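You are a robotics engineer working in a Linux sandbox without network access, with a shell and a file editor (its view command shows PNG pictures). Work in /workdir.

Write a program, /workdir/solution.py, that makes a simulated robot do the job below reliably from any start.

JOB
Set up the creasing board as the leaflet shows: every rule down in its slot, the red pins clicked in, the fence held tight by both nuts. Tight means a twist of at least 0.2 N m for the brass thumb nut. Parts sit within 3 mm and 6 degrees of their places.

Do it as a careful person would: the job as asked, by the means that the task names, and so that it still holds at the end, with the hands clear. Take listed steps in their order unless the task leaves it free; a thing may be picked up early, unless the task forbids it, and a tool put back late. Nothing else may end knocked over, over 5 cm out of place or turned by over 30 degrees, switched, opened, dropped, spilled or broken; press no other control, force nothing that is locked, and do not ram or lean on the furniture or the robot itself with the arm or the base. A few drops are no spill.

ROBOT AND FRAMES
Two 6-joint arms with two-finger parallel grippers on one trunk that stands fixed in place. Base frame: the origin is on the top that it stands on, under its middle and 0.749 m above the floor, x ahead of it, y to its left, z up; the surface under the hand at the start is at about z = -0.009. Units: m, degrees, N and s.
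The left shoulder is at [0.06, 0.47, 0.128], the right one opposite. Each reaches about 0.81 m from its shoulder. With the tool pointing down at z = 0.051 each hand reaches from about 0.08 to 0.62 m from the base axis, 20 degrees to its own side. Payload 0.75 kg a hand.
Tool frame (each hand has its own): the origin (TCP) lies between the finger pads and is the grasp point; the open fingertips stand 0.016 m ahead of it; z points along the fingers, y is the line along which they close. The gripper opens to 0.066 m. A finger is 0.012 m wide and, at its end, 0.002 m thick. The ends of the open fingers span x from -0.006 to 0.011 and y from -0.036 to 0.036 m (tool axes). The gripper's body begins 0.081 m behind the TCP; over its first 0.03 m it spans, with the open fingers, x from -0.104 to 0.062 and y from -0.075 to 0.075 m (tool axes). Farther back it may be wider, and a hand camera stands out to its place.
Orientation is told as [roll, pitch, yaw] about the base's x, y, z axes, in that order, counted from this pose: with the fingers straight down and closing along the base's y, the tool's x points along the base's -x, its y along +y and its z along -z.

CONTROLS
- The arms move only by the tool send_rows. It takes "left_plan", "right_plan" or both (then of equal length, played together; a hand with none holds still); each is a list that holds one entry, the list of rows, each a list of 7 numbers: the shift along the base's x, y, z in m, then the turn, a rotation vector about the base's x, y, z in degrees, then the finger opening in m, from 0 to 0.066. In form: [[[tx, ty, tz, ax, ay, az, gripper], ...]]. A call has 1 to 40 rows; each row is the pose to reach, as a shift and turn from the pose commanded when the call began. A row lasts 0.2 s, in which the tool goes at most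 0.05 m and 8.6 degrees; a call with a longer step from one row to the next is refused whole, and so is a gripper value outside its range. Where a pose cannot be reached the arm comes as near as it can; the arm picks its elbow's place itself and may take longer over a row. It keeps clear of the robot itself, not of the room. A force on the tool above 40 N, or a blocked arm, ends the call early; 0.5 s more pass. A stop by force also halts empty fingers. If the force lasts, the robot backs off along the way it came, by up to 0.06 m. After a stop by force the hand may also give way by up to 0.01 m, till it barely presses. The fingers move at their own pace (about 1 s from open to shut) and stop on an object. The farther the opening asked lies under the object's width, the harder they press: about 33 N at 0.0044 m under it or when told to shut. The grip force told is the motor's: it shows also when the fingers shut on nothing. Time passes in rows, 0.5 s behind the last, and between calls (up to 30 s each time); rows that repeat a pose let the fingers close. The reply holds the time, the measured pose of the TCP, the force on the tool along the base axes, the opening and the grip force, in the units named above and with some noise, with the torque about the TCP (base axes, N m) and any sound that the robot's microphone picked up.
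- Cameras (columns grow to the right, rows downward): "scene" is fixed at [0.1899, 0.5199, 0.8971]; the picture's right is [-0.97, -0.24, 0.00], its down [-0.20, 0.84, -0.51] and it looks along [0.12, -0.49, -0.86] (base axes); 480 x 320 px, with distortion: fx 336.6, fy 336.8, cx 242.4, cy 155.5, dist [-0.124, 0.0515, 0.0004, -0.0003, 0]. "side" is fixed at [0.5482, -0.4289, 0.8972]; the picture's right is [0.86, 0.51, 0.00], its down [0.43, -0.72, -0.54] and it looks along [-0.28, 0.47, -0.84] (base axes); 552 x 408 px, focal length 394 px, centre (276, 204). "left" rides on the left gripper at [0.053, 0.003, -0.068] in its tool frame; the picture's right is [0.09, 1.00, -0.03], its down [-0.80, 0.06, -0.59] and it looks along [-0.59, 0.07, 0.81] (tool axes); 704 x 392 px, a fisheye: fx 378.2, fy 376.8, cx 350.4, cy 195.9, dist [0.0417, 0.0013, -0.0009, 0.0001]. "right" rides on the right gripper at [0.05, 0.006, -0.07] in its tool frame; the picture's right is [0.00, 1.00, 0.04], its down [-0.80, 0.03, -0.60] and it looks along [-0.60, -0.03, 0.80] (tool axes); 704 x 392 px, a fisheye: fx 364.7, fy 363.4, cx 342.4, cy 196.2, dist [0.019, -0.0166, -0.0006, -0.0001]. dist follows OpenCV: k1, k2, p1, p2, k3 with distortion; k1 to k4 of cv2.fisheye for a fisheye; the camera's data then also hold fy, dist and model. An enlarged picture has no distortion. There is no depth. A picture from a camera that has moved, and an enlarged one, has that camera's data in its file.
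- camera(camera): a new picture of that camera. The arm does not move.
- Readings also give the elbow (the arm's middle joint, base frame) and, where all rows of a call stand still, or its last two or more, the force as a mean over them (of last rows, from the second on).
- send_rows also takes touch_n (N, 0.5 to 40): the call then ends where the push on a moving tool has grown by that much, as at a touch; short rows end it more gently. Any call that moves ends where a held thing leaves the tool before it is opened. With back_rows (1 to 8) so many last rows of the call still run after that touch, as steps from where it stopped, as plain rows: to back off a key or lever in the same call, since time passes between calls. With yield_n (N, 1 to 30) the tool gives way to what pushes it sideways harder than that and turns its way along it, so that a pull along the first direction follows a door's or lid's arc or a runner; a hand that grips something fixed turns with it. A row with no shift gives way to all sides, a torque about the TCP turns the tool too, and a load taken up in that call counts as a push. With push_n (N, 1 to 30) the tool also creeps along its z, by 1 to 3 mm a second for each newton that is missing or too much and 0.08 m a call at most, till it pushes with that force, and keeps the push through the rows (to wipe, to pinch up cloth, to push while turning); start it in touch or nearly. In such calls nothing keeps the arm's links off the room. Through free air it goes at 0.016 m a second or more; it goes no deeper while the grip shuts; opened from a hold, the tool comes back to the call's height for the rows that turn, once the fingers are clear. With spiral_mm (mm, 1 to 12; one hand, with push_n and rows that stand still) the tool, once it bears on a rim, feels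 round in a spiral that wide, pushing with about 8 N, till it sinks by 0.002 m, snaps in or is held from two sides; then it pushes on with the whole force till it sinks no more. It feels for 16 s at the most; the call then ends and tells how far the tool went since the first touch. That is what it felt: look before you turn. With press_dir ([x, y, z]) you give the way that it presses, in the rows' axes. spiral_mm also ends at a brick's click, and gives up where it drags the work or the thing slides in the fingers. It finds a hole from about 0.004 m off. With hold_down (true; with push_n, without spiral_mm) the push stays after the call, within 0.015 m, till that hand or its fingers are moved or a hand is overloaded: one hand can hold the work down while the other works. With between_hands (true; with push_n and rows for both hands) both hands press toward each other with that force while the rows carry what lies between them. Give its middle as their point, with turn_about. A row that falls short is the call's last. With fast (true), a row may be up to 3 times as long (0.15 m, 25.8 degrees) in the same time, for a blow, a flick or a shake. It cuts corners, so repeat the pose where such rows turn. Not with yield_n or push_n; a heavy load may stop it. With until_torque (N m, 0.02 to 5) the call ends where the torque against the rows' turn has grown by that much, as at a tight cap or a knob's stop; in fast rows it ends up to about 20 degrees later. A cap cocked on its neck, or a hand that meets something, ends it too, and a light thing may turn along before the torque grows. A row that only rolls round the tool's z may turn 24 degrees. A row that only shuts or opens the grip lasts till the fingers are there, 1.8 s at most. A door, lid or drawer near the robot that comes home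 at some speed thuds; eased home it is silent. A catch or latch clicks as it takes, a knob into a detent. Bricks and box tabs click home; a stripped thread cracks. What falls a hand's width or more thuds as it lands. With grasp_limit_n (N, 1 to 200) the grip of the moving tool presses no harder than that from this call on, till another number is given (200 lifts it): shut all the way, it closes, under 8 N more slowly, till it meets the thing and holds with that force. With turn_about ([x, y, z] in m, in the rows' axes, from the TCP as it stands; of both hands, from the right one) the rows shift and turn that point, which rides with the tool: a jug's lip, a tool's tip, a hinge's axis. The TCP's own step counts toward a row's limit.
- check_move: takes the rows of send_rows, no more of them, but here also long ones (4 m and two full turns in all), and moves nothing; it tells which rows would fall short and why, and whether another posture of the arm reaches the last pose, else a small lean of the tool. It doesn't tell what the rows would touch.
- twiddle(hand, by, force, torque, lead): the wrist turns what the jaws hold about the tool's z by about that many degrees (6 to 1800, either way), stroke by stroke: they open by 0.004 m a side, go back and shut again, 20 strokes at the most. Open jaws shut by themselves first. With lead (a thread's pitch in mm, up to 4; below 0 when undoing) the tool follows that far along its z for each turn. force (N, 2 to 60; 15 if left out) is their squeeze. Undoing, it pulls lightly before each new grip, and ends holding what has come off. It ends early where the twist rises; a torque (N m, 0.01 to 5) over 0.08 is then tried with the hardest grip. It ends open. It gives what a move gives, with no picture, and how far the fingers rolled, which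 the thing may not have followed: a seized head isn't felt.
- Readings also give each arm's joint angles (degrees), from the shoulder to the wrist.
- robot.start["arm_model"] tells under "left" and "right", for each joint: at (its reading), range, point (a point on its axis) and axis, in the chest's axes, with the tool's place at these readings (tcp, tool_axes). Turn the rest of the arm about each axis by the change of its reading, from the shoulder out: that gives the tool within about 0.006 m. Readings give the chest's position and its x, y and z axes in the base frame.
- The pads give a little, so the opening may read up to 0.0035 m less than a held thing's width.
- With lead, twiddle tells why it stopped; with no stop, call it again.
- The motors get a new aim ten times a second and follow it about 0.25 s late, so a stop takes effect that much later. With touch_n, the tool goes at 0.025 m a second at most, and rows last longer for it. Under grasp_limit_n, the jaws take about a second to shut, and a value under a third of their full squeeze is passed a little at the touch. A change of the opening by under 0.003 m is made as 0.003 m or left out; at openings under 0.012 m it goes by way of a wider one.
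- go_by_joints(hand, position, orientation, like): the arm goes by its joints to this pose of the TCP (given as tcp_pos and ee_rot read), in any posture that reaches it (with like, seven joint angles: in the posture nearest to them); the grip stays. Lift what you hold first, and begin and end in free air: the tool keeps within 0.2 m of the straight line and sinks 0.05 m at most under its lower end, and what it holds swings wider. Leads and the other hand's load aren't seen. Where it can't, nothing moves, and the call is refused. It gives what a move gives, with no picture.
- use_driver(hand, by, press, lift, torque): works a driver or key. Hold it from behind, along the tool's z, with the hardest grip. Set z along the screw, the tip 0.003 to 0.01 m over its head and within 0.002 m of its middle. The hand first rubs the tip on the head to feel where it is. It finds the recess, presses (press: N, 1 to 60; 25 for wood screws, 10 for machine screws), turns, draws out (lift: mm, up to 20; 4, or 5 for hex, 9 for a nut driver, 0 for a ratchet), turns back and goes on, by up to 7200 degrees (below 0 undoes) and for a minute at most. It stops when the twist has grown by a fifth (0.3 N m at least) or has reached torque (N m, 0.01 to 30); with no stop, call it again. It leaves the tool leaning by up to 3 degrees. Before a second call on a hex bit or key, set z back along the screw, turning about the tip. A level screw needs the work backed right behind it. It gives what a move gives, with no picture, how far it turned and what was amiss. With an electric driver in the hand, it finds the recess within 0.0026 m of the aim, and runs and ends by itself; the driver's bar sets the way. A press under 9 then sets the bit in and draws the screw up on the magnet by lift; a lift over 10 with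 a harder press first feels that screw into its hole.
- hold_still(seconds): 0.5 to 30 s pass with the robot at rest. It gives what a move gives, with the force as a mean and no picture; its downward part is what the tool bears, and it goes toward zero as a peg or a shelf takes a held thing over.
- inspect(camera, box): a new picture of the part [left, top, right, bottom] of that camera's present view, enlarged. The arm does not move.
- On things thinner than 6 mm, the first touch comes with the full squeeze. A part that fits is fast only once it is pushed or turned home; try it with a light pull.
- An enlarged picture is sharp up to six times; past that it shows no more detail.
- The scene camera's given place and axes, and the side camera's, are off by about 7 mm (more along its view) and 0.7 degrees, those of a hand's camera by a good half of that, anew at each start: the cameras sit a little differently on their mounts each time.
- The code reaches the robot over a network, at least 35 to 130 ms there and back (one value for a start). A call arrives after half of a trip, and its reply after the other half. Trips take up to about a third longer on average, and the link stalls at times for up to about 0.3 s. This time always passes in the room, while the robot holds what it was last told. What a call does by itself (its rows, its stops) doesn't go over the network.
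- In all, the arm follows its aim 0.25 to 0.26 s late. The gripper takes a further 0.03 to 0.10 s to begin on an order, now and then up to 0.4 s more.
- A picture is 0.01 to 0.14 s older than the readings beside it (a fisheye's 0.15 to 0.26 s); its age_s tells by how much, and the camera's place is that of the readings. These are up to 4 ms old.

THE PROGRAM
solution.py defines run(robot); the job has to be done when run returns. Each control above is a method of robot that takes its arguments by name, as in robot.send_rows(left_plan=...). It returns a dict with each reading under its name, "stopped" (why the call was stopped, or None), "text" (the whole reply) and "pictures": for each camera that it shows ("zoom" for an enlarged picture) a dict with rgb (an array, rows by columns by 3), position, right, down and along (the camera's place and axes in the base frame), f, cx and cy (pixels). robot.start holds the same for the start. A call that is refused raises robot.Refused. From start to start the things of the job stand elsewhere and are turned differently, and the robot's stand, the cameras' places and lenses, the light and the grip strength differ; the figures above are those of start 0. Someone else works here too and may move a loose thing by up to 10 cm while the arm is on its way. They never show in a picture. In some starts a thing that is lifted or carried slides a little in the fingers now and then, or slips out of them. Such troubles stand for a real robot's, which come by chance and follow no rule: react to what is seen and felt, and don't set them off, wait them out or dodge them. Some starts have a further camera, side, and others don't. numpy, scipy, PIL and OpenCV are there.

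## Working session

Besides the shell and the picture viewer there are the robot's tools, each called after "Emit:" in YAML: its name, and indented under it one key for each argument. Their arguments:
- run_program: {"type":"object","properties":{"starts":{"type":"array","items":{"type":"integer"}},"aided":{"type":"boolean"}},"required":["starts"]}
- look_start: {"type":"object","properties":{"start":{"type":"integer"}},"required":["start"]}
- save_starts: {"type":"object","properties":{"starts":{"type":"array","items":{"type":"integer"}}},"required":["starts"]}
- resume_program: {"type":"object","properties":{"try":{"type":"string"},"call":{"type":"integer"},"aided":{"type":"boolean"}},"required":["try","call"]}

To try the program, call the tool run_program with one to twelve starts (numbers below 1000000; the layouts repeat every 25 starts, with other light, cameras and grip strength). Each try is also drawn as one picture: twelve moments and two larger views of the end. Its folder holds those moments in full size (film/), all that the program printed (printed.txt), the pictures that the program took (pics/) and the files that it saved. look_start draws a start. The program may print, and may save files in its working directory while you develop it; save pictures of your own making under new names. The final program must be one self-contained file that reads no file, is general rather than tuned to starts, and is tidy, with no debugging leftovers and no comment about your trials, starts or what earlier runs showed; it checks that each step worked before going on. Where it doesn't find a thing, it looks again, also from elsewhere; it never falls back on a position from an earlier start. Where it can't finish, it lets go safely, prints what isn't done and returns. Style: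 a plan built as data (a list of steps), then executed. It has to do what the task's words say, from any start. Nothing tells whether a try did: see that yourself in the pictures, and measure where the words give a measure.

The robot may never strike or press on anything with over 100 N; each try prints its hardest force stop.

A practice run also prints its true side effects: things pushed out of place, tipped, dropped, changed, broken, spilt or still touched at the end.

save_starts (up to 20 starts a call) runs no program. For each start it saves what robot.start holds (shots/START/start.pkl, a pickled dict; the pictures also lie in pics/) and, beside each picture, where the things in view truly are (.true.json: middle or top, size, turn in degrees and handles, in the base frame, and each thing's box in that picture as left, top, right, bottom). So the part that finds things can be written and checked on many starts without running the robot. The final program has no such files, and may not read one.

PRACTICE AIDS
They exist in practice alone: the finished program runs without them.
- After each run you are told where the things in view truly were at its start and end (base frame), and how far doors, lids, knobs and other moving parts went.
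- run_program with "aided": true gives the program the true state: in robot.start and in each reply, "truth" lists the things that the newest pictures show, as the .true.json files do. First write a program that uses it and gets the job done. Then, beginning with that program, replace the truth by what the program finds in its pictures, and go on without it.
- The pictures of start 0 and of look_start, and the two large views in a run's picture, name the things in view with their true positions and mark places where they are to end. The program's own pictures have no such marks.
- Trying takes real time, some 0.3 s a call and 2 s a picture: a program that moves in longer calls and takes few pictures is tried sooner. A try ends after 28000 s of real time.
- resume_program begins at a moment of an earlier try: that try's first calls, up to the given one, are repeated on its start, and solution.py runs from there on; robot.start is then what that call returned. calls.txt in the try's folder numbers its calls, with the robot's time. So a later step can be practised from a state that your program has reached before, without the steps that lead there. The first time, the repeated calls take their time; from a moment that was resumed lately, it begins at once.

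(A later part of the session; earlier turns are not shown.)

```bash
cd /workdir && ls && wc -l src/*.py && cat build.py && cat src/10_geometry.py src/20_pictures.py
```

```text
build.py
exp
pics
runs
shots
solution.py
src
start0
tools
v
  144 src/10_geometry.py
  223 src/20_pictures.py
  218 src/30_arm.py
  106 src/40_board.py
  245 src/45_parts.py
  114 src/50_calibration.py
  355 src/60_bench.py
  452 src/70_handling.py
   88 src/90_plan.py
 1945 total
"""build.py [exp/x.py] -> dev solution.py ; build.py final -> clean solution.py"""
import sys,glob,re
def source(exp=None,final=False):
    s='\n\n'.join(open(f).read() for f in sorted(glob.glob('/workdir/src/*.py')))
    if final: return ''.join(l for l in s.splitlines(True) if not re.match(r'\s*(dbg|note)\(',l) and '#dev' not in l)
    return s+('\n\n'+open(exp).read() if exp else '')+open('/workdir/tools/dev.py').read()
if __name__=='__main__':
    a=sys.argv[1] if len(sys.argv)>1 else None
    s=source(final=True) if a=='final' else source(a)
    compile(s,'solution.py','exec'); open('/workdir/solution.py','w').write(s); print(len(s.splitlines()),'lines')
"""Sets up the creasing board in the leaflet's order: rules, red pins, fence, thumb nuts.

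Each arm is first calibrated from pictures of the board and of its own fingers. The plan, a list of
steps, is then carried out: every part is found, taken, set in its place and checked by camera.
Lengths are in metres and angles in degrees; a pose is a 4 x 4 matrix in the base frame.
"""
import copy
import itertools
import time
from dataclasses import dataclass
from functools import cache

import cv2
import numpy as np
from numpy.linalg import inv, norm
from scipy import ndimage

MM = 0.001
X, Y, Z = np.eye(3)


class Trouble(Exception):
    """Something did not work; the step that raised it may be tried again."""


# ---------------------------------------------------------------------------------------- geometry

def mm(*values):
    return np.array(values, float) * MM


def first(option):
    return option[0]


def unit(vector):
    return vector / (norm(vector, axis=-1, keepdims=True) + 1e-12)


def wrap(angle, period=360.0):
    return (angle + period / 2) % period - period / 2


def shift(vector):
    pose = np.eye(4)
    pose[:3, 3] = vector
    return pose


def twist(motion):
    """The pose for a shift and a rotation vector."""
    pose = shift(motion[:3])
    pose[:3, :3] = cv2.Rodrigues(np.radians(motion[3:]))[0]
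    return pose


def untwist(pose):
    return np.r_[pose[:3, 3], np.degrees(cv2.Rodrigues(pose[:3, :3])[0][:, 0])]


def turn(axis, angle):
    pose = np.eye(4)
    pose[:3, :3] = cv2.Rodrigues(np.radians(angle) * axis)[0]
    return pose


def flat(origin, yaw):
    """An upright pose."""
    return shift(origin) @ turn(Z, yaw)


def lifted(pose, height):
    return shift(height * Z) @ pose


def heading(vector):
    return np.degrees(np.arctan2(vector[1], vector[0]))


def tilt(pose):
    return np.degrees(np.arccos(np.clip(pose[2, 2], -1, 1)))


def apply(pose, points):
    return np.asarray(points, float) @ pose[:3, :3].T + pose[:3, 3]


def difference(goal, pose):
    """The shift and the rotation vector, both in base axes, that take a pose to the goal."""
    return np.r_[goal[:3, 3] - pose[:3, 3], untwist(goal @ inv(pose))[3:]]


def corners(low, high):
    return np.array(list(itertools.product(*zip(low, high))), float)


# -------------------------------------------------------------------------------------- kinematics

DOWN = turn(Y, 180)
UPPER_ARM = np.array([0.06, 0.0, 0.3])
FOREARM = 0.3
HAND = 0.2
JOINT_LOW = np.array([-170, -60, 29, -120, 8, -170])
JOINT_HIGH = np.array([170, 68, 172, 120, 123, 170])


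class Chain:
    """The nominal links of one arm."""

    def __init__(self, shoulder):
        self.shoulder = np.array(shoulder, float)

    def frames(self, joints):
        waist = flat(self.shoulder, joints[0])
        upper = waist @ turn(Y, joints[1])
        elbow = upper @ shift(UPPER_ARM) @ turn(Y, joints[2] - 90)
        roll = elbow @ shift(FOREARM * X) @ turn(X, joints[3])
        wrist = roll @ turn(Y, joints[4])
        tool = wrist @ shift(HAND * X) @ turn(X, joints[5]) @ turn(Y, 90)
        return waist, upper, elbow, roll, wrist, tool

    def forward(self, joints):
        return self.frames(joints)[-1]

    def jacobian(self, joints):
        frames = self.frames(joints)
        axes = np.array([pose[:3, index] for pose, index in zip(frames, (2, 1, 1, 0, 1, 2))])
        levers = np.array([frames[-1][:3, 3] - pose[:3, 3] for pose in frames])
        return np.hstack([np.radians(np.cross(axes, levers)), axes]).T

    def inverse(self, pose):
        """Joint angles with the elbow up; a pose that is too far gives a straight elbow."""
        wrist = pose[:3, 3] - HAND * pose[:3, 2] - self.shoulder
        upper, crank = norm(UPPER_ARM), heading(UPPER_ARM[[2, 0]])
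        cosine = (wrist @ wrist - upper ** 2 - FOREARM ** 2) / (2 * upper * FOREARM)
        bend = np.arccos(np.clip(cosine, -1, 1))
        rise = heading([norm(wrist[:2]), wrist[2]])
        rise += heading([upper + FOREARM * np.cos(bend), FOREARM * np.sin(bend)])
        bend = np.degrees(bend)
        rest = turn(Y, rise - bend) @ turn(Z, -heading(wrist)) @ pose @ turn(Y, -90)
        return np.array([heading(wrist), 90 - crank - rise, bend + crank,
                         heading([-rest[2, 0], rest[1, 0]]),
                         np.degrees(np.arccos(np.clip(rest[0, 0], -1, 1))),
                         heading([rest[0, 2], rest[0, 1]])])
# ---------------------------------------------------------------------------------------- pictures

EDGE_NOISE = 0.5
BENCH_GREEN = 5.5


def woodiness(red, green, blue):
    return red - 0.8 * blue


def brightness(red, green, blue):
    return (red + green + blue) / 3


def excess(more, less):
    """How much one colour outweighs another, in percent, whatever the light."""
    return 100 * (more - less) / (more + less + 12)


def redness(red, green, blue):
    return excess(red, np.maximum(blue, 1.6 * green - 0.6 * blue))


def brassiness(red, green, blue):
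    return excess(np.min([green, 2 * red - green, 3 * green - 1.2 * red], 0).clip(0), blue)


def blueness(red, green, blue):
    return excess(blue, np.maximum(red, (red + 3 * green) / 4))


def steeliness(red, green, blue):
    return -excess(red, blue)


def greyness(red, green, blue):
    """High for what is neither green like the bench nor warm or blue like the other things."""
    return np.minimum(6 * (BENCH_GREEN - excess(green, (red + blue) / 2)), 3 * (20 - abs(excess(red, blue) + 3)))


def any_colour(red, green, blue):
    return 16 * np.sqrt(np.dstack([red, green, blue]) + 8)


def mostly_grey(red, green, blue):
    """Brings out the outline of polished steel rather than the highlights on it."""
    return np.dstack([any_colour(red, green, blue) / 3, 1.5 * greyness(red, green, blue).clip(0, 25)])


def chroma(red, green, blue):
    return np.dstack([excess(green, red), excess(red, blue)])


def camera_pose(data):
    pose = shift(data["position"])
    left, _, right = np.linalg.svd(np.column_stack([data["right"], data["down"], data["along"]]))
    pose[:3, :3] = left @ right
    return pose


class Picture:
    """An enlarged (pinhole) picture, its true pose and the pixels that are not to be trusted."""

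    def __init__(self, data, balance, pose, joints):
        self.rgb = np.float32(data["rgb"] * balance)
        self.focal = data["f"]
        self.centre = np.array([data["cx"] - 0.5, data["cy"] - 0.15])
        self.pose = pose
        self.joints = joints
        self.hidden = np.zeros(self.rgb.shape[:2], np.uint8)

    @property
    def eye(self):
        return self.pose[:3, 3]

    def project(self, points):
        local = apply(inv(self.pose), points)
        return local[..., :2] / np.maximum(local[..., 2:], MM) * self.focal + self.centre

    def ray(self, pixel):
        return unit(self.pose[:3, :3] @ np.r_[(pixel - self.centre) / self.focal, 1])

    def silhouette(self, points, margin=0):
        mask = np.zeros_like(self.hidden)
        hull = cv2.convexHull(np.clip(self.project(points), -3e4, 3e4).round().astype(np.int32))
        cv2.fillConvexPoly(mask, hull, 1)
        if margin:
            cv2.polylines(mask, [hull], True, 1, 2 * margin)
        return mask

    def without(self, solids, margin=3):
        """The same picture with these convex solids hidden as well."""
        picture = copy.copy(self)
        picture.hidden = np.max([self.hidden] + [self.silhouette(solid, margin) for solid in solids], 0)
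        return picture

    def channel(self, shade):
        return shade(*cv2.split(cv2.GaussianBlur(self.rgb, (0, 0), 0.7)))

    def read(self, image, pixels):
        """An image's values at a grid of pixels, and which of the pixels are in view."""
        pixels = np.clip(pixels, -9, 9e3).astype(np.float32)
        values = cv2.remap(image, pixels, None, cv2.INTER_LINEAR, borderMode=cv2.BORDER_REPLICATE)
        return values, cv2.remap(self.hidden, pixels, None, cv2.INTER_NEAREST, borderValue=1) == 0

    def sample(self, points):
        return self.read(self.rgb, self.project(points))


def grid(low, high, cell):
    """Points of a level plane; the first index runs along x."""
    x, y = np.meshgrid(np.arange(low[0], high[0], cell), np.arange(low[1], high[1], cell), indexing="ij")
    return np.stack([x, y, 0 * x], -1)


def segment(start, end, bright_side, count):
    """Edge samples; each row holds a point, the edge's direction and the way to its brighter side."""
    points = start + (end - start) * (np.arange(count)[:, None] + 0.5) / count
    return np.hstack([points, np.tile(np.r_[unit(end - start), bright_side], (count, 1))])


def ring(centre, radius, outward, count):
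    angles = np.arange(count) * 2 * np.pi / count
    spokes = np.c_[np.cos(angles), np.sin(angles), 0 * angles]
    return np.hstack([centre + radius * spokes, np.cross(Z, spokes), outward * spokes])


def trace(picture, image, pose, edges, reach):
    """Looks for the edges within reach (pixels) of where the pose puts them.

    Gives, for each sample in view, its offset (NaN if there is no edge) and how the sample's pixel
    moves across the edge as the pose is twisted.
    """
    points, tangents, sides = edges[:, :3], edges[:, 3:6], edges[:, 6:]

    def drift(directions):
        return (picture.project(apply(pose, points + 1e-5 * directions)) - pixels) / 1e-5

    pixels = picture.project(apply(pose, points))
    along = unit(drift(tangents))
    across = along[:, ::-1] * [-1, 1]
    across *= np.sign((drift(sides) * across).sum(1, keepdims=True))
    steps = np.arange(-reach - 1, reach + 1.01, 0.5)
    probes = (pixels[:, None, None] + steps[:, None, None] * across[:, None, None]
              + np.array([[-1.0], [0.0], [1.0]]) * along[:, None, None])
    values, seen = picture.read(image, probes.reshape(len(edges), -1, 2))
    in_view = seen.all(1)
    profiles = values.reshape(*probes.shape[:3], -1).mean(2)
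    rises = profiles[:, 2:] - profiles[:, :-2]
    rises = rises[..., 0] if image.ndim == 2 else norm(rises, axis=2)
    peak = 1 + rises[:, 1:-1].argmax(1)
    before, top, after = (rises[np.arange(len(peak)), peak + k] for k in (-1, 0, 1))
    offsets = steps[1 + peak] + 0.25 * (before - after) / np.minimum(before - 2 * top + after, -1e-6)
    offsets[(top < 2.0) | (top < before) | (top < after)] = np.nan
    slopes = np.stack([(drift(axis) * across).sum(1) for axis in (X, Y, Z)], 1)
    return offsets[in_view], np.hstack([slopes, np.radians(np.cross(points, slopes))])[in_view]


@dataclass
class Fit:
    pose: np.ndarray
    information: np.ndarray
    matched: int
    support: float


def fit_edges(pictures, shade, model, guess, leeway, reaches, start=None):
    """The pose, within about the leeway of the guess, at which a model's edges meet the pictures' edges.

    model(eye) gives the edges that are seen from that point of the model's own frame.
    """
    images = [picture.channel(shade) for picture in pictures]
    prior = np.diag(leeway ** -2)
    pose = guess if start is None else start
    for reach in reaches:
        traces = [trace(picture, image, pose, model(apply(inv(pose), picture.eye)), reach)
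                  for picture, image in zip(pictures, images)]
        offsets, slopes = (np.concatenate(part) for part in zip(*traces))
        in_view, found = len(offsets), np.isfinite(offsets)
        offsets, slopes = offsets[found], slopes[found]
        pull = prior @ untwist(inv(guess) @ pose)
        step = np.zeros(6)
        for scale in reach / np.array([2, 3, 4, 6, 6, 6]):
            misses = offsets - slopes @ step
            weighted = slopes.T / (1 + (misses / scale) ** 2) ** 2 / max(EDGE_NOISE, scale) ** 2
            information = weighted @ slopes
            step = np.linalg.solve(information + prior, weighted @ offsets - pull)
        pose = pose @ twist(step)
    matched = int((abs(misses) < 1.0).sum())
    return Fit(pose, information, matched, matched / max(in_view, 1))


def edge_map(image):
    """For each pixel, the doubled direction of the edge there, of length 1 if the edge is distinct."""
    dx, dy = (cv2.Sobel(image, cv2.CV_32F, *order) for order in ((1, 0), (0, 1)))
    strength = (dx * dx + dy * dy).sum(2)
    doubled = np.dstack([(dx * dx - dy * dy).sum(2), 2 * (dx * dy).sum(2)])
    return doubled / (cv2.dilate(strength, np.ones((5, 5))) + 6 * np.median(strength))[..., None]


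def likeliest(pictures, shade, model, guess, leeway):
    """Samples poses round the guess, ever more narrowly, for the one whose edges the pictures show best."""
    random = np.random.default_rng(0)
    maps = [edge_map(picture.channel(shade)) for picture in pictures]
    best = np.zeros((1, 6))
    for narrowing, blur in ((1.3, 4.0), (0.4, 2.5), (0.15, 1.5), (0.06, 1.0)):
        motions = best[random.integers(len(best), size=1200)] + narrowing * leeway * random.normal(size=(1200, 6))
        poses = guess @ np.array([twist(motion) for motion in motions])
        scores = 0
        for picture, directions in zip(pictures, maps):
            edges = model(apply(inv(guess @ twist(best[0])), picture.eye))
            pixels, ahead = (picture.project(points @ poses[:, :3, :3].transpose(0, 2, 1) + poses[:, None, :3, 3])
                             for points in (edges[:, :3], edges[:, :3] + 1e-4 * edges[:, 3:6]))
            u, v = np.moveaxis(unit(ahead - pixels), -1, 0)
            found, seen = picture.read(cv2.GaussianBlur(directions, (0, 0), blur), pixels)
            scores += blur * ((found[..., 0] * (v * v - u * u) - 2 * found[..., 1] * u * v) * seen).mean(1)
        best = motions[np.argsort(0.004 * ((motions / leeway) ** 2).sum(1) - scores)[:25]]
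    return guess @ twist(best[0])


def spread(level, height, tip, yaw):
    """How far a pose may be off: in millimetres level and in height, in degrees of tip and of yaw."""
    return np.r_[mm(level, level, height), tip, tip, yaw]
```

```bash
cd /workdir && cat src/30_arm.py src/40_board.py
```

```text
# -------------------------------------------------------------------------------------------- arms

OPEN = 0.066
PAD = mm(3, 0, 10.5)
SAG = np.array([0.0, -1.1, -0.45, 0.0, 0.0, 0.0])
STICTION = np.array([0.09, 0.56, 0.17, 0.06, 0.12, 0.12])
PARKING = np.array([0.27, 0.40, 0.28])
STEERING = 0.5
TOUCH = 7.0
ROW_SHIFT = 0.034
ROW_TURN = 6.5


class Stopped(Trouble):
    """The robot ended a move early."""


def hand(position, yaw, lean=0.0, roll=0.0):
    """A tool pose with the fingers down and the camera looking towards yaw; lean tips its view down."""
    return flat(position, yaw) @ turn(Y, lean) @ turn(X, roll) @ DOWN


def finger_solids(opening):
    blade = np.vstack([corners(mm(-1.6, -0.1, 15.6), mm(8.3, 1.9, 15.6)), corners(mm(-25.4, 6.6, -50), mm(21.5, 30.6, -50))])
    carriage = corners(mm(-25, 8, -62), mm(19, 48, -40))
    return [(solid + opening / 2 * Y) * [1, side, 1] for solid in (blade, carriage) for side in (-1, 1)]


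def finger_edges(opening):
    edges = np.vstack([segment(mm(-0.5, -0.1, 15.48), mm(7.2, -0.05, 15.58), Z, 8),
                       segment(mm(-2.03, 0.02, 14.24), mm(-12.68, 3.02, -15), -Y, 20),
                       segment(mm(8.55, 2.46, 14.12), mm(14.43, 15.23, -15), Y, 20)])
    edges[:, 1] += opening / 2
    return np.vstack([edges, edges * np.tile([1, -1, 1], 3)])


class Arm:
    """One arm. All poses are true ones: the calibrated errors lie between them and the readings."""

    def __init__(self, robot, side):
        start = robot.start
        self.robot, self.side = robot, side
        self.chain = Chain(np.add(start["chest position"], start["arm_model"][side]["point"][1]))
        self.mirror = np.sign(self.chain.shoulder[1])
        self.lens = start["pictures"][side]
        self.errors = np.zeros(18)
        self.finger_margin = 35
        self.balance = np.ones(3)
        self.opening = OPEN
        self.sag, self.stiction = SAG, STICTION
        self.load = None
        self.parked = False
        self.sounds = ""
        self.read(start)
        self.aim = self.joints + self.sag
        self.mount = inv(self.chain.forward(self.joints)) @ camera_pose(self.lens)

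    def read(self, reply):
        roll, pitch, yaw = reply[f"{self.side}_ee_rot"]
        self.joints = self.chain.inverse(hand(reply[f"{self.side}_tcp_pos"], yaw, pitch, roll))
        self.width = reply[f"{self.side}_grip_width"]
        self.force = np.array(reply[f"{self.side}_ft_force"])
        self.torque = np.array(reply[f"{self.side}_ft_torque"])
        self.sounds += reply.get("heard") or ""

    def stand(self, errors):
        return shift(self.chain.shoulder) @ twist(errors[:6]) @ shift(-self.chain.shoulder)

    def tool_at(self, joints, errors=None):
        errors = self.errors if errors is None else errors
        return self.stand(errors) @ self.chain.forward(joints + errors[6:12])

    def bracket(self, errors=None):
        """The camera's pose in the tool frame."""
        return self.mount @ twist((self.errors if errors is None else errors)[12:])

    @property
    def pose(self):
        return self.tool_at(self.joints)

    def joints_for(self, pose):
        return self.chain.inverse(inv(self.stand(self.errors)) @ pose) - self.errors[6:12]

    def margin(self, pose):
        """How near, in degrees, a joint comes to its limit at this pose."""
        joints = self.joints_for(pose)
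        return min(*(joints - JOINT_LOW), *(JOINT_HIGH - joints))

    def reaches(self, pose, margin=0.0):
        return self.margin(pose) > margin

    def jump(self, position, yaw, lean):
        """Goes by the joints to a pose as it is read, after which the commanded pose is known exactly."""
        aim = self.chain.inverse(hand(position, yaw, lean))
        like = np.insert(aim * [-self.mirror, 1, 1, -self.mirror, 1, -self.mirror], 2, 0.0)
        self.read(self.robot.go_by_joints(hand=self.side, position=[float(v) for v in position],
                                          orientation=[0.0, float(lean), float(yaw)], like=like.tolist()))
        self.aim, self.sag = aim, SAG

    def send(self, aims, **options):
        """Commands a row for each set of joint angles."""
        self.parked = False
        poses = [self.chain.forward(self.aim)]
        for before, aim in zip([self.aim] + aims, aims):
            step = difference(self.chain.forward(aim), poses[-1])
            count = int(max(norm(step[:3]) / 0.045, norm(step[3:]) / 8.2)) + 1
            poses += [self.chain.forward(before + (aim - before) * (n + 1) / count) for n in range(count)]
        for begin in range(0, len(poses) - 1, 40):
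            rows = [[*difference(pose, poses[begin]).tolist(), float(self.opening)] for pose in poses[begin + 1:begin + 41]]
            reply = self.robot.send_rows(**{f"{self.side}_plan": [rows]}, **options)
            self.read(reply)
            if reply["stopped"] or "out of reach" in reply["text"]:
                self.aim = self.joints
                raise Stopped(f"the {self.side} arm: {reply['stopped'] or 'out of reach'}")
        self.aim = aims[-1]

    def line(self, start, goal, pace):
        """Joint angles along a straight way of the TCP; the wrist unwinds as the joints' ranges ask."""
        end = self.joints_for(goal)
        origin = self.tool_at(start)[:3, 3]
        turns = [self.tool_at(start + (end - start) * share) for share in np.linspace(0, 1, 5)]
        swing = 4 * max(norm(difference(b, a)[3:]) for a, b in zip(turns, turns[1:]))
        count = int(max(norm(goal[:3, 3] - origin) / pace, swing / ROW_TURN)) + 1
        way = []
        for share in np.arange(1, count + 1) / count:
            pose = self.tool_at(start + (end - start) * share)
            pose[:3, 3] = origin + (goal[:3, 3] - origin) * share
            way.append(self.joints_for(pose) if self.reaches(pose, -3) else start + (end - start) * share)
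        return way

    def move(self, *goals, pace=ROW_SHIFT, free=True, **options):
        """Goes straight from pose to pose, aiming each joint ahead by its sag and its stiction."""
        if not all(self.reaches(goal, -5) for goal in goals):
            raise Trouble(f"a pose is out of the {self.side} arm's reach")
        way = [self.joints]
        for goal in goals:
            way += self.line(way[-1], goal, pace)
        band = self.stiction
        lead, aims = np.clip(self.aim - self.joints - self.sag, -band, band), []
        for before, joints in zip(way, way[1:]):
            lead = np.clip(lead + 8 * band * (joints - before), -band, band)
            aims.append(joints + self.sag + lead)
        self.send(aims + aims[-1:], **options)
        if free:
            lag = self.aim - self.joints
            self.sag = np.where(abs(lead) >= band, lag - lead, np.clip(self.sag, lag - band, lag + band))

    def measure_stiction(self):
        """Swings all joints to and fro, and sees by how much they trail their aims."""
        middle, lags = self.aim, []
        for sign in (1, -1, 1, -1):
            self.send([middle + sign * swing for swing in (0.0, 1.0, 2.0, 2.5)])
            lags.append(sign * (self.aim - self.joints))
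        self.stiction = np.clip(np.mean(lags, 0), STICTION / 2, 3 * STICTION)
        dbg('stiction', self.side, np.mean(lags, 0))

    def nudge(self, motion):
        """Adds a small shift and turn to the pose that is commanded."""
        self.send([self.aim + np.linalg.solve(self.chain.jacobian(self.joints + self.errors[6:12]), motion)])

    def creep(self, goal, way=-Z, push=TOUCH, stride=0.003):
        """Goes on along the way to the goal in short steps, each of which steers back onto the line.

        It ends early where the tool is held up and pushes that hard, and tells how far is left.
        """
        owed = 0.0
        trail = []  #dev
        for _ in range(60):
            miss = difference(goal, self.pose)
            left = miss[:3] @ way
            trail.append(np.r_[six(miss), self.force, owed * 1000])  #dev
            if left < 0.0007 or (owed > 0.0015 and -self.force @ way > push):
                break
            step = min(stride, left)
            self.nudge(STEERING * miss + np.r_[(step - STEERING * left) * way, 0, 0, 0])
            owed = max(0.0, 0.6 * owed + step - left + difference(goal, self.pose)[:3] @ way)
        note(trail=np.array(trail), goal=goal, side=self.side)
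        dbg('   creep', len(trail), six(miss), 'owed', owed * 1000, self.force)
        return left

    def lower(self, goal, clear):
        """Creeps down to the goal, briskly while it is clear above it by so much, and tells how far is left."""
        left = self.creep(lifted(goal, clear), push=15, stride=0.006)
        return clear + left if left > 0.003 else self.creep(goal)

    def relax(self):
        self.move(self.pose, free=False)

    def grip(self, opening):
        self.opening = opening
        self.send([self.aim] * 2)

    def look(self, target=None, size=None):
        """A picture of the wide view beside the fingers, or of so many metres round a target."""
        middle, half = np.array([0.0, -0.35]), 0.95
        if target is not None:
            local = apply(inv(self.pose @ self.bracket()), target)
            depth = max(local[2], 0.02)
            middle = np.clip(local[:2] / depth, -0.5, 0.5)
            half = min(size / depth + abs(local[:2] / depth - middle).max(), 1.1)
            middle[0] = np.clip(middle[0], half - 1.1, 1.1 - half)
        (left, row), (right, other_row) = (self.fisheye(middle + [side * half, 0]) for side in (-1, 1))
        row = (row + other_row) / 2
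        time.sleep(0.3)
        reply = self.robot.inspect(camera=self.side, box=[float(v) for v in (left, row - 8, right, row + 8)])
        data = reply["pictures"]["zoom"]
        joints = self.chain.inverse(camera_pose(data) @ inv(self.mount))
        picture = Picture(data, self.balance, self.tool_at(joints) @ self.bracket(), joints)
        return picture.without([apply(self.tool_at(joints), solid) for solid in finger_solids(self.width)], self.finger_margin)

    def fisheye(self, slope):
        lens, angle = self.lens, np.arctan(norm(slope))
        radius = angle * (1 + sum(k * angle ** (2 * n + 2) for n, k in enumerate(lens["dist"])))
        return radius * unit(slope) * [lens["f"], lens["fy"]] + [lens["cx"], lens["cy"]]

    def park(self):
        self.jump(PARKING * [1, self.mirror, 1], -20 * self.mirror, 5)
        self.parked = True
# ------------------------------------------------------------------- the board and the rule holder

BOARD_HALF = mm(135, 125, 0)
BOARD_HEIGHT = 0.018
CHAMFER = 0.00115
PIN_HOLES = [mm(-115, 20, 0), mm(-115, -60, 0)]
STUDS = [mm(-60, 102, 0), mm(60, 102, 0)]
STUD_HEIGHT = 0.027
LONG, MEDIUM, SHORT = 0.144, 0.090, 0.034
SLOTS = ([(LONG, flat(mm(0, y, 0), 0)) for y in (30, -70)]
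         + [(MEDIUM, flat(mm(x, -20, 0), 90)) for x in (-75, 75)]
         + [(SHORT, flat(mm(x, y, 0), 90)) for x in (-75, 75) for y in (54, -94)])
HOLDER_HALF = mm(90, 85, 0)
HOLDER_HEIGHT = 0.016
HOLDER_SLOTS = [(length, flat(mm(x, y, 0), 0)) for length, x, y in (
    (LONG, 0, 68), (LONG, 0, 34), (MEDIUM, -30, 0), (MEDIUM, 30, -34),
    (SHORT, 60, 0), (SHORT, -60, -34), (SHORT, -40, -68), (SHORT, 40, -68))]
WORK_AREA = (-0.12, -0.62), (0.80, 0.66)


def block_edges(eye, half, step, height=None):
    """The outline of a block whose top is centred on the origin; given its height, with the near foot."""
    edges = [np.zeros((0, 9))]
    for normal in (X, Y, -X, -Y):
        middle, span = normal * half, 0.94 * np.cross(Z, normal) * half
        if eye @ normal > norm(middle):
            if height is None:
                continue
            middle = middle - height * Z
        edges.append(segment(middle - span, middle + span, -normal, max(int(2 * norm(span) / step), 6)))
    return np.vstack(edges)


def board_edges(eye):
    edges = [ring(hole - CHAMFER * Z, 0.0031, 1, 12) for hole in PIN_HOLES]
    for length, slot in SLOTS:
        along, across, _, middle = slot[:3].T
        middle = middle - CHAMFER * Z
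        for side in (-1, 1):
            wall, span = middle + side * 0.0012 * across, (length / 2 - 0.0016) * along
            end = middle + side * (length / 2 + 0.0004) * along
            edges += [segment(wall - span, wall + span, side * across, int(length / 0.007) + 3),
                      segment(end - MM * across, end + MM * across, side * along, 1)]
    edges = np.vstack(edges)
    sight = eye - edges[:, :3]
    edges = edges[(sight * edges[:, 6:]).sum(1) < 0.75 * sight[:, 2]]
    return np.vstack([edges, block_edges(eye, BOARD_HALF, 0.009)])


def holder_edges(eye):
    return block_edges(eye, HOLDER_HALF, 0.006, HOLDER_HEIGHT)


def is_wood(colours):
    red, green, blue = np.moveaxis(colours + 5, -1, 0)
    return (red > 1.25 * blue) & (red > green) & (green > 1.03 * blue) & (green > 0.45 * red)


def match_wooden(picture, height, half, lines, area=WORK_AREA):
    """The likeliest pose of a wooden block with dark lines, (length, pose) each, on its top."""
    cell = 0.003
    points = grid(*area, cell / 2) + height * Z
    colours, seen = picture.sample(points)
    wood = cv2.morphologyEx((is_wood(colours) & seen).astype(np.uint8), cv2.MORPH_CLOSE, np.ones((11, 11)))
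    ground = cv2.morphologyEx(colours[..., 0], cv2.MORPH_CLOSE, np.ones((11, 11)))
    dark = np.clip(3 * (ground - colours[..., 0]) / (ground + 20) - 0.3, 0, 1) * wood
    cues = np.dstack([(2.0 * wood - 1) * seen, cv2.GaussianBlur(dark, (0, 0), 2.5)]).astype(np.float32)[::2, ::2]
    size = int(norm(half) / cell) + 5
    around = grid([-size] * 2, [size + 1] * 2, 1) * cell
    beyond = (abs(around) - half)[..., :2].max(-1)
    marks = sum((abs(apply(inv(pose), around)) <= [length / 2, cell, 1]).all(-1) for length, pose in lines)
    template = np.dstack([0.2 * (beyond < 0) - np.sign(beyond) * (abs(beyond) < 0.012), 10.0 * marks])
    best = (-np.inf, None)
    for yaw in range(0, 360, 4):
        turned = cv2.warpAffine(template.astype(np.float32), cv2.getRotationMatrix2D((size, size), yaw, 1), None)
        _, score, _, (column, row) = cv2.minMaxLoc(cv2.matchTemplate(cues, turned, cv2.TM_CCORR))
        if score > best[0]:
            best = score, flat(points[2 * (row + size), 2 * (column + size)], yaw)
    return best[1]


def find_board(picture, height, leeway):
    """The board's fit in a picture that may show it anywhere, or None."""
    guess = match_wooden(picture, height, BOARD_HALF, SLOTS)
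    fits = [fit_edges([picture], woodiness, board_edges, guess @ flip, leeway, (18, 12, 8, 5, 3, 2.5))
            for flip in (np.eye(4), flat(mm(0, -40, 0), 180))]
    best = max(fits, key=lambda fit: fit.matched)
    dbg('find_board', [(f.matched, round(f.support, 2)) for f in fits], best.pose[:3, 3] * 1000, heading(best.pose[:3, 0]), tilt(best.pose))
    return best if best.matched > 130 and best.support > 0.85 else None


@dataclass(eq=False)
class Block:
    """A slotted wooden block. Its frame lies in the middle of its top."""
    name: str
    half: np.ndarray
    slots: list
    edges: object
    pose: np.ndarray = None

    def distance(self, points):
        """About how far the nearest of the points lies outside the block's outline."""
        return (abs(apply(inv(self.pose), points)) - self.half)[:, :2].max(1).min()

    def top(self):
        return apply(self.pose, corners(-self.half, self.half))
```

```bash
cd /workdir && cat src/45_parts.py src/50_calibration.py
```

```text
# --------------------------------------------------------------------------------- the loose parts

UPRIGHT, ON_SIDE, ON_HEAD = np.eye(4), turn(X, 90), turn(X, 180)
SURFACES = mm(0, 16, 18, 36)


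def polygon(radius, z, sides=20, x=0):
    """The corners of a level, regular polygon with a side towards y; measures in millimetres."""
    angles = (np.arange(sides) + 0.5) * 2 * np.pi / sides
    return MM * np.c_[x + radius * np.sin(angles), radius * np.cos(angles), np.full(sides, z)]


def rectangle(half_x, half_y, z):
    return np.array([mm(x * half_x, y * half_y, z) for x, y in ((1, 1), (-1, 1), (-1, -1), (1, -1))])


def loop_edges(loop):
    return np.vstack([segment(start, end, unit(loop.mean(0) - (start + end) / 2), int(np.sqrt(norm(end - start) / 0.0007)))
                      for start, end in zip(loop, np.roll(loop, -1, 0))])


@dataclass(eq=False)
class Hold:
    """A way to hold a part: the tool's pose in the part's frame, and how awkward that is.

    Only a hold from above can set a part upright. Any other lists its takes: the holds by which
    the other hand can take the part over.
    """
    tool: np.ndarray
    width: float
    cost: float
    takes: tuple


def holds(pads, width, leans, cost=0.0, takes=()):
    """The holds that have the middle of the finger pads at this pose and lean about the closing line."""
    return [Hold(pads @ turn(Y, lean) @ shift(-PAD), width * MM, cost, takes) for lean in leans]


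@dataclass(eq=False)
class Kind:
    """A kind of part. Its frame stands upright in the middle of its bulk, as the part is to end."""
    name: str
    solids: list
    rims: list
    shade: object
    least_shade: float
    period: int
    flips: list
    rests: list
    holds: list
    contrast: object = any_colour

    def __post_init__(self):
        self.radius = norm(np.vstack(self.solids), axis=1).max()
        self.half = np.vstack(self.solids).max(0)
        self.symmetries = [turn(Z, yaw) @ flip for flip in self.flips for yaw in range(0, 360, self.period)]

    def at(self, pose):
        return [apply(pose, solid) for solid in self.solids]

    def gap_below(self, pose, table):
        """How far the part's foot is over the nearest of the heights at which things rest."""
        return min(apply(pose, np.vstack(self.rims + self.solids[:1]))[:, 2].min() - table - SURFACES, key=abs)

    def edges(self, eye):
        """The silhouette, and the rims of the end face that is turned to the eye."""
        ahead = unit(-eye)
        axes = np.linalg.svd(ahead[None])[2][1:]

        def flatten(points):
            return np.float32(1000 * (points - eye) @ axes.T / ((points - eye) @ ahead)[:, None])

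        loops = [solid[cv2.convexHull(flatten(solid), returnPoints=False)[:, 0]] for solid in self.solids]
        edges = np.vstack([loop_edges(loop) for loop in loops])
        inside = [[cv2.pointPolygonTest(hull, point, True) for point in flatten(edges[:, :3])] for hull in map(flatten, loops)]
        rims = [loop_edges(rim) for rim in self.rims if (eye[2] - rim[0, 2]) * np.sign(rim[0, 2]) > 0.2 * norm(eye)]
        return np.vstack([edges[np.max(inside, 0) < 0.1]] + rims)

    def mask(self, picture, pose):
        return np.any([picture.silhouette(solid) for solid in self.at(pose)], 0) & (picture.hidden == 0)


LEANS = (0, -8, 8, -15, 15, -22, 22, -30, 30)
SLIGHT_LEANS = (0, -10, 10)
HANDS_APART = 24


def bar_holds(length, width, height, top_grip, side_grip, offsets):
    """The holds of a bar that stands or lies on its side; the grips are the pads' heights over its middle."""
    ways = [way for x in offsets for way in holds(hand(mm(x, 0, top_grip), 0), width, LEANS, abs(x))]
    for x in np.unique(np.minimum([HANDS_APART, 38, 54], length / 2 - 5)):
        takes = [take for yaw in (0, 180) for take in holds(hand(mm(min(x - HANDS_APART, 0), 0, top_grip), yaw), width, LEANS)]
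        for yaw in (0, 180):
            ways += holds(ON_SIDE @ hand(mm(x, 0, side_grip), yaw), height, SLIGHT_LEANS, x / 4, takes)
    return ways


def knob_holds(width, top_grip, side_grip, bottom_grip):
    """The holds of a round part that stands, lies or is upside down; the grips are places along its axis."""
    def from_above(yaw):
        return holds(turn(Z, yaw) @ hand(top_grip, 0), width, LEANS)

    def from_side(yaw):
        pads, takes = flat(side_grip, yaw) @ turn(Y, 90), from_above(yaw - 90) + from_above(yaw + 90)
        return [way for roll in (0, 180) for way in holds(pads @ hand(0 * X, roll), width, SLIGHT_LEANS, takes=takes)]

    from_below = holds(shift(bottom_grip), width, SLIGHT_LEANS, takes=from_side(-90) + from_side(90))
    return from_above(0) + from_side(0) + from_below


def rule_kind(name, length):
    rims, bevels = ([rectangle(length / 2 / MM, y, side * z) for side in (1, -1)] for y, z in ((0.4, 12), (1, 11.3)))
    ways = bar_holds(length / MM, 2, 24, 6.5, 2, [0])
    rests = [ON_SIDE, turn(Y, heading([length, 0.02])) @ ON_SIDE, turn(X, 55)]
    return Kind(name, [np.vstack(rims + bevels)], rims, greyness, 15, 180, [UPRIGHT, ON_HEAD], rests, ways, mostly_grey)


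def pin_kind():
    rims = [polygon(6.9, 9.3), polygon(7, -10)]
    head = np.vstack(rims + [polygon(6.2, 10)])
    shank = np.vstack([polygon(3, -10, 12), polygon(3, -17.5, 12), polygon(1.8, -20, 12)])
    ways = knob_holds(14, mm(0, 0, 3.5), mm(0, 0, -5), mm(0, 0, -6))
    return Kind("red pin", [head, shank], rims, redness, 20, 15, [UPRIGHT], [UPRIGHT, ON_SIDE], ways)


def nut_kind():
    disc, boss = [polygon(13.5, z, 12) for z in (7, -3)], [polygon(6.5, z) for z in (-3, -7)]
    rims = disc + boss[1:] + [polygon(3.35, z, 12) for z in (7, -7)]
    ways = knob_holds(26, mm(-3, 0, 1.5), mm(0, 0, 1), mm(0, 0, 1.5))
    return Kind("thumb nut", [np.vstack(disc), np.vstack(boss)], rims, brassiness, 30, 30, [UPRIGHT], [UPRIGHT, ON_HEAD, ON_SIDE], ways)


def fence_kind():
    rims = [rectangle(100, 12, z) for z in (9, -9)] + [polygon(4.4, z, 12, x) for x in (-60, 60) for z in (9, -9)]
    ways = bar_holds(200, 24, 18, 1, 3, (0, -20, 20, -40, 40))
    rests = [turn(Y, slope) @ rest for slope in (0, 8) for rest in (UPRIGHT, ON_SIDE)]
    return Kind("fence", [np.vstack(rims[:2])], rims, blueness, 17, 180, [UPRIGHT, ON_HEAD], rests, ways)


RULES = {LONG: rule_kind("long rule", LONG), MEDIUM: rule_kind("medium rule", MEDIUM), SHORT: rule_kind("short rule", SHORT)}
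PIN, NUT, FENCE = pin_kind(), nut_kind(), fence_kind()


def fit_part(pictures, kind, guess, leeway):
    """Fits a part near a guess and, if that fits poorly, also farther from it."""
    def attempt(leeway):
        start = likeliest(pictures, kind.contrast, kind.edges, guess, leeway)
        return fit_edges(pictures, kind.contrast, kind.edges, guess, leeway, (5, 4, 4), start)

    near = attempt(leeway)
    far = attempt(3.5 * leeway) if near.support < 0.7 else near
    return far if far.support > near.support + 0.1 else near


def blob_at(picture, kind, point):
    """The mask of the patch of the part's colour that lies nearest to a point, or None."""
    shade = picture.channel(kind.shade) * (picture.hidden == 0)
    scale = picture.focal / norm(point - picture.eye)
    shade = cv2.GaussianBlur(shade, (0, 0), 0.0003 * scale)
    near = picture.silhouette(point + polygon(kind.radius / MM + 8, 0)) > 0
    if near.sum() < 50:
        return None
    low, high = np.percentile(shade[near], [25, 96])
    mask = np.uint8(shade > max((max(low, 0) + high) / 2, 0.8 * kind.least_shade))
    brush = cv2.getStructuringElement(cv2.MORPH_ELLIPSE, (int(0.004 * scale) | 1,) * 2)
    count, labels = cv2.connectedComponents(cv2.morphologyEx(mask, cv2.MORPH_OPEN, brush))
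    share = np.bincount(labels[near], minlength=count)[1:]
    return labels == 1 + share.argmax() if share.size and share.max() > (0.007 * scale) ** 2 else None


def middle_of(pictures, masks):
    """The point at which the lines of sight through the masks' middles come nearest."""
    rays = [picture.ray(np.argwhere(mask).mean(0)[::-1]) for picture, mask in zip(pictures, masks)]
    across = [np.eye(3) - np.outer(ray, ray) for ray in rays]
    return np.linalg.solve(sum(across), sum(plane @ picture.eye for plane, picture in zip(across, pictures)))


def pose_from_stereo(pictures, kind, point, table):
    """The pose of the coloured part that two pictures show near a point, or None."""
    blobs = [blob_at(picture, kind, point) for picture in pictures]
    if any(blob is None for blob in blobs):
        return None

    def overlap(pose):
        masks = [kind.mask(picture, pose) for picture in pictures]
        return np.mean([np.count_nonzero(mask & blob) / np.count_nonzero(mask | blob) for mask, blob in zip(masks, blobs)])

    def score(fit):
        return overlap(fit.pose) + fit.support - 0.2 * (-0.007 < kind.gap_below(fit.pose, table) < -0.0022)

    middle, fits = middle_of(pictures, blobs), []
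    for rest in kind.rests:
        period = kind.period if abs(rest[2, 2]) > 0.999 else 360
        guess = max((flat(middle, yaw) @ rest for yaw in range(0, period, 6)), key=overlap)
        for _ in range(4):
            masks = [kind.mask(picture, guess) for picture in pictures]
            if all(mask.any() for mask in masks):
                guess = shift(middle - middle_of(pictures, masks)) @ guess
        swing = np.degrees(0.003 / kind.radius)
        leeway = np.r_[MM + 0.04 * kind.half, np.minimum(swing, [3, 3, 9])]
        fits.append(fit_part(pictures, kind, guess, leeway))
    scores = [score(fit) - 0.05 * rank for rank, fit in enumerate(fits)]
    best = fits[np.argmax(scores)]
    dbg('stereo', kind.name, np.array(scores), best.support, best.pose[:3, 3] * 1000, 'tilt', tilt(best.pose))
    return best.pose if overlap(best.pose) > 0.68 and max(scores) > 1.15 else None


def fit_crest(pictures, kind, pose):
    """The pose of the rule that stands, perhaps askew, in a slot, or None. Its top edge shows grey on the wood."""
    half, _, top = kind.half
    images = [cv2.GaussianBlur(picture.channel(steeliness), (0, 0), 1.2) for picture in pictures]

    def ridge(x, y, low_end, high_end):
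        z = top + (low_end + high_end + (high_end - low_end) * x / half) / 2
        lines = np.stack(np.broadcast_arrays(x, y, z), -1).reshape(-1, len(x), 3)
        ridges = []
        for picture, image in zip(pictures, images):
            values, seen = zip(*(picture.read(image, picture.project(apply(pose, lines + mm(0, side, 0)))) for side in (0, -4, 4)))
            ridges.append((values[0] - np.maximum(values[1], values[2])) * np.all(seen, 0))
        return (np.min(ridges, 0) + 0.2 * np.mean(ridges, 0)).clip(0)

    heights = np.arange(-3, 15, 0.75) * MM
    lines = np.array(list(itertools.product(np.arange(-3, 3.1, 0.4) * MM, heights, heights)))
    line = lines[ridge(np.linspace(-0.85, 0.85, 24) * half, *lines.T[..., None]).mean(1).argmax()]
    x = np.arange(-half - 0.005, half + 0.005, 0.0002)
    profile = ridge(x, *line)[0]
    level = np.percentile(profile[abs(x) < half], 35)
    slides = np.arange(-4, 4.01, 0.1) * MM
    covered = np.clip((half - abs(x - slides[:, None])) / 0.0015, -1, 1)
    slide = slides[(covered @ (profile.clip(0, level) - level / 2)).argmax()]
    ends = np.where(line[1:] > 0.004, line[1:] + MM, 0)
    dbg('crest', kind.name, level, slide * 1000, line * 1000) if level > 3 else 0  #dev
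    if level < 6.5:
        return None
    return pose @ shift([slide, 0, top + ends.mean()]) @ turn(Y, heading([2 * half, ends[0] - ends[1]])) @ shift(-top * Z)


def bevel_clarity(picture, pose):
    """How clearly a rule, seen from its side, shows along its top the two crisp lines of a bevel. Its foot has none."""
    x, z = np.meshgrid(np.arange(-15, 15, 0.1), np.arange(9, 14.5, 0.05), indexing="ij")
    colours, _ = picture.read(picture.channel(any_colour), picture.project(apply(pose, MM * np.dstack([x, 0 * x, z]))))
    steps = norm(ndimage.gaussian_filter(colours, (15, 1.2, 0), order=(0, 1, 0)), axis=2)
    lines = ndimage.maximum_filter1d(steps - ndimage.grey_opening(steps, (1, 11)), 3)
    return np.sqrt(np.minimum(lines[:, 14:], lines[:, :-14]).max(1)).mean()
# ------------------------------------------------------------------------------------- calibration

ERROR_SPREAD = np.r_[mm(5, 5, 5), 0.3, 0.3, 0.3, 0.7, 0.5, 0.5, 3, 3, 3, mm(3, 3, 7), 0.5, 0.5, 0.5]
ERROR_PROBE = 0.01
# Hand poses counted along the way from the shoulder to the board: back, aside, height, yaw, lean, roll.
CALIBRATION_VIEWS = [(0.26, 0.10, 0.13, -20, -28, 0), (0.20, -0.08, 0.24, 20, -15, 0),
                     (0.08, 0.00, 0.24, 60, 15, 20), (0.04, 0.00, 0.14, 150, 0, 0),
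                     (0.00, -0.04, 0.11, 80, 0, 0), (0.03, 0.00, 0.11, 0, 0, 0),
                     (0.08, 0.00, 0.24, -60, 15, -20), (0.04, 0.00, 0.14, -150, 0, 0),
                     (0.00, 0.04, 0.11, -80, 0, 0)]


class Calibration:
    """Least squares for the errors of the arms (stand, joint zeros, camera bracket) and the board's pose."""

    def __init__(self, arms, board):
        self.arms = arms
        self.prior = np.r_[np.zeros(18 * len(arms)), board[:3, 3], heading(board[:3, 0])]
        self.scale = np.r_[np.tile(ERROR_SPREAD, len(arms)), 0.1, 0.1, 0.05, 20]
        self.state = self.prior.copy()
        self.sightings = []

    def board(self, state=None):
        state = self.state if state is None else state
        return flat(state[-4:-1], state[-1])

    def add(self, arm, picture, fit, fingers=False):
        floor = spread(0.1, 0.1, 0.15, 0.15) if fingers else spread(0.15, 0.15, 0.05, 0.05)
        covariance = inv(fit.information + np.diag(spread(50, 50, 20, 20) ** -2)) + np.diag(floor ** 2)
        root, seen = inv(np.linalg.cholesky(covariance)), inv(fit.pose) @ picture.pose
        own, joints = 18 * self.arms.index(arm) + np.arange(18), picture.joints

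        def residual(state):
            tool = np.eye(4) if fingers else inv(arm.tool_at(joints, state[own])) @ self.board(state)
            return root @ untwist(seen @ inv(arm.bracket(state[own])) @ tool)

        self.sightings.append((residual, np.r_[own, -4:0]))
        return self.solve()

    def solve(self):
        """Updates the arms and tells how badly the worst sighting fits, in standard deviations."""
        probes = np.diag(self.scale * ERROR_PROBE)
        for _ in range(3):
            normal, gradient, worst = np.eye(len(self.state)), (self.state - self.prior) / self.scale, 0.0
            for residual, columns in self.sightings:
                value = residual(self.state)
                slopes = np.zeros((6, len(self.state)))
                for column in columns:
                    slopes[:, column] = (residual(self.state + probes[column])
                                         - residual(self.state - probes[column])) / (2 * ERROR_PROBE)
                normal += slopes.T @ slopes
                gradient += slopes.T @ value
                worst = max(worst, norm(value))
            self.state = self.state - self.scale * np.linalg.solve(normal, gradient)
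        for arm, errors in zip(self.arms, self.state[:-4].reshape(-1, 18)):
            arm.errors = errors
        return worst


def first_sight_of_board(arm):
    for x, y, yaw in ((0.30, 0.12, 0), (0.26, 0.04, -60), (0.34, 0.10, -150), (0.30, 0.28, 0)):
        arm.move(hand([x, y * arm.mirror, 0.28], yaw * arm.mirror))
        picture = arm.look()
        fit = find_board(picture, BOARD_HEIGHT, spread(30, 30, 6, 6))
        if fit:
            return picture, fit
    raise Trouble(f"the {arm.side} camera does not find the board")


def calibration_poses(arm, board):
    bearing = board[:3, 3] - arm.chain.shoulder
    over = flat(arm.chain.shoulder * [1, 1, 0], heading(bearing)) @ shift(min(norm(bearing[:2]) - 0.03, 0.52) * X)
    side = arm.mirror
    for back, aside, height, yaw, lean, roll in CALIBRATION_VIEWS:
        position = apply(over, [-back, aside * side, board[2, 3] + height])
        position[0] = np.clip(position[0], 0.21, 0.36)
        pose = hand(position, heading(bearing) + yaw * side, lean, roll * side)
        if arm.reaches(pose):
            yield pose


def calibrate(arms):
    """Calibrates both arms and gives the board's pose."""
    calibration = None
    for arm in arms:
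        picture, fit = first_sight_of_board(arm)
        arm.measure_stiction()
        calibration = calibration or Calibration(arms, fit.pose)
        calibration.add(arm, picture, fit)
        for pose in calibration_poses(arm, calibration.board()):
            arm.move(pose)
            picture = arm.look(calibration.board()[:3, 3], 0.19)
            fit = fit_edges([picture], woodiness, board_edges, calibration.board(), spread(15, 15, 3, 3), (16, 10, 5, 3, 2.5))
            dbg('view', arm.side, fit.matched, fit.support, six(untwist(inv(calibration.board()) @ fit.pose)))
            if fit.support < 0.85 or fit.matched < 50:
                fit = find_board(picture, calibration.board()[2, 3], spread(30, 30, 6, 6))
            if fit and calibration.add(arm, picture, fit) > 9:
                raise Trouble("the board moved while the arms were being calibrated")
        for opening in (0.03, OPEN):
            arm.grip(opening)
            picture = arm.look(arm.pose[:3, 3], 0.06)
            picture.hidden[:] = 0
            fit = fit_edges([picture], brightness, lambda eye: finger_edges(arm.width), picture.pose @ inv(arm.bracket()),
                            spread(2, 2, 1, 1), (12, 8, 4, 2.5))
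            dbg('fingers', arm.side, fit.matched, fit.support, six(untwist(arm.bracket() @ inv(picture.pose) @ fit.pose)))
            if fit.support > 0.6:
                w = calibration.add(arm, picture, fit, fingers=True)
                dbg('worst', w)
        dbg('errors', six(arm.errors[:6]), arm.errors[6:12], six(arm.errors[12:]), calibration.state[-4:] * [1000, 1000, 1000, 1])
        arm.finger_margin = 3
        arm.move(shift(0.08 * Z) @ arm.pose)
        arm.park()
    note(errors=[a.errors for a in arms], board=calibration.board(), mounts=[a.mount for a in arms])
    return calibration.board()
```

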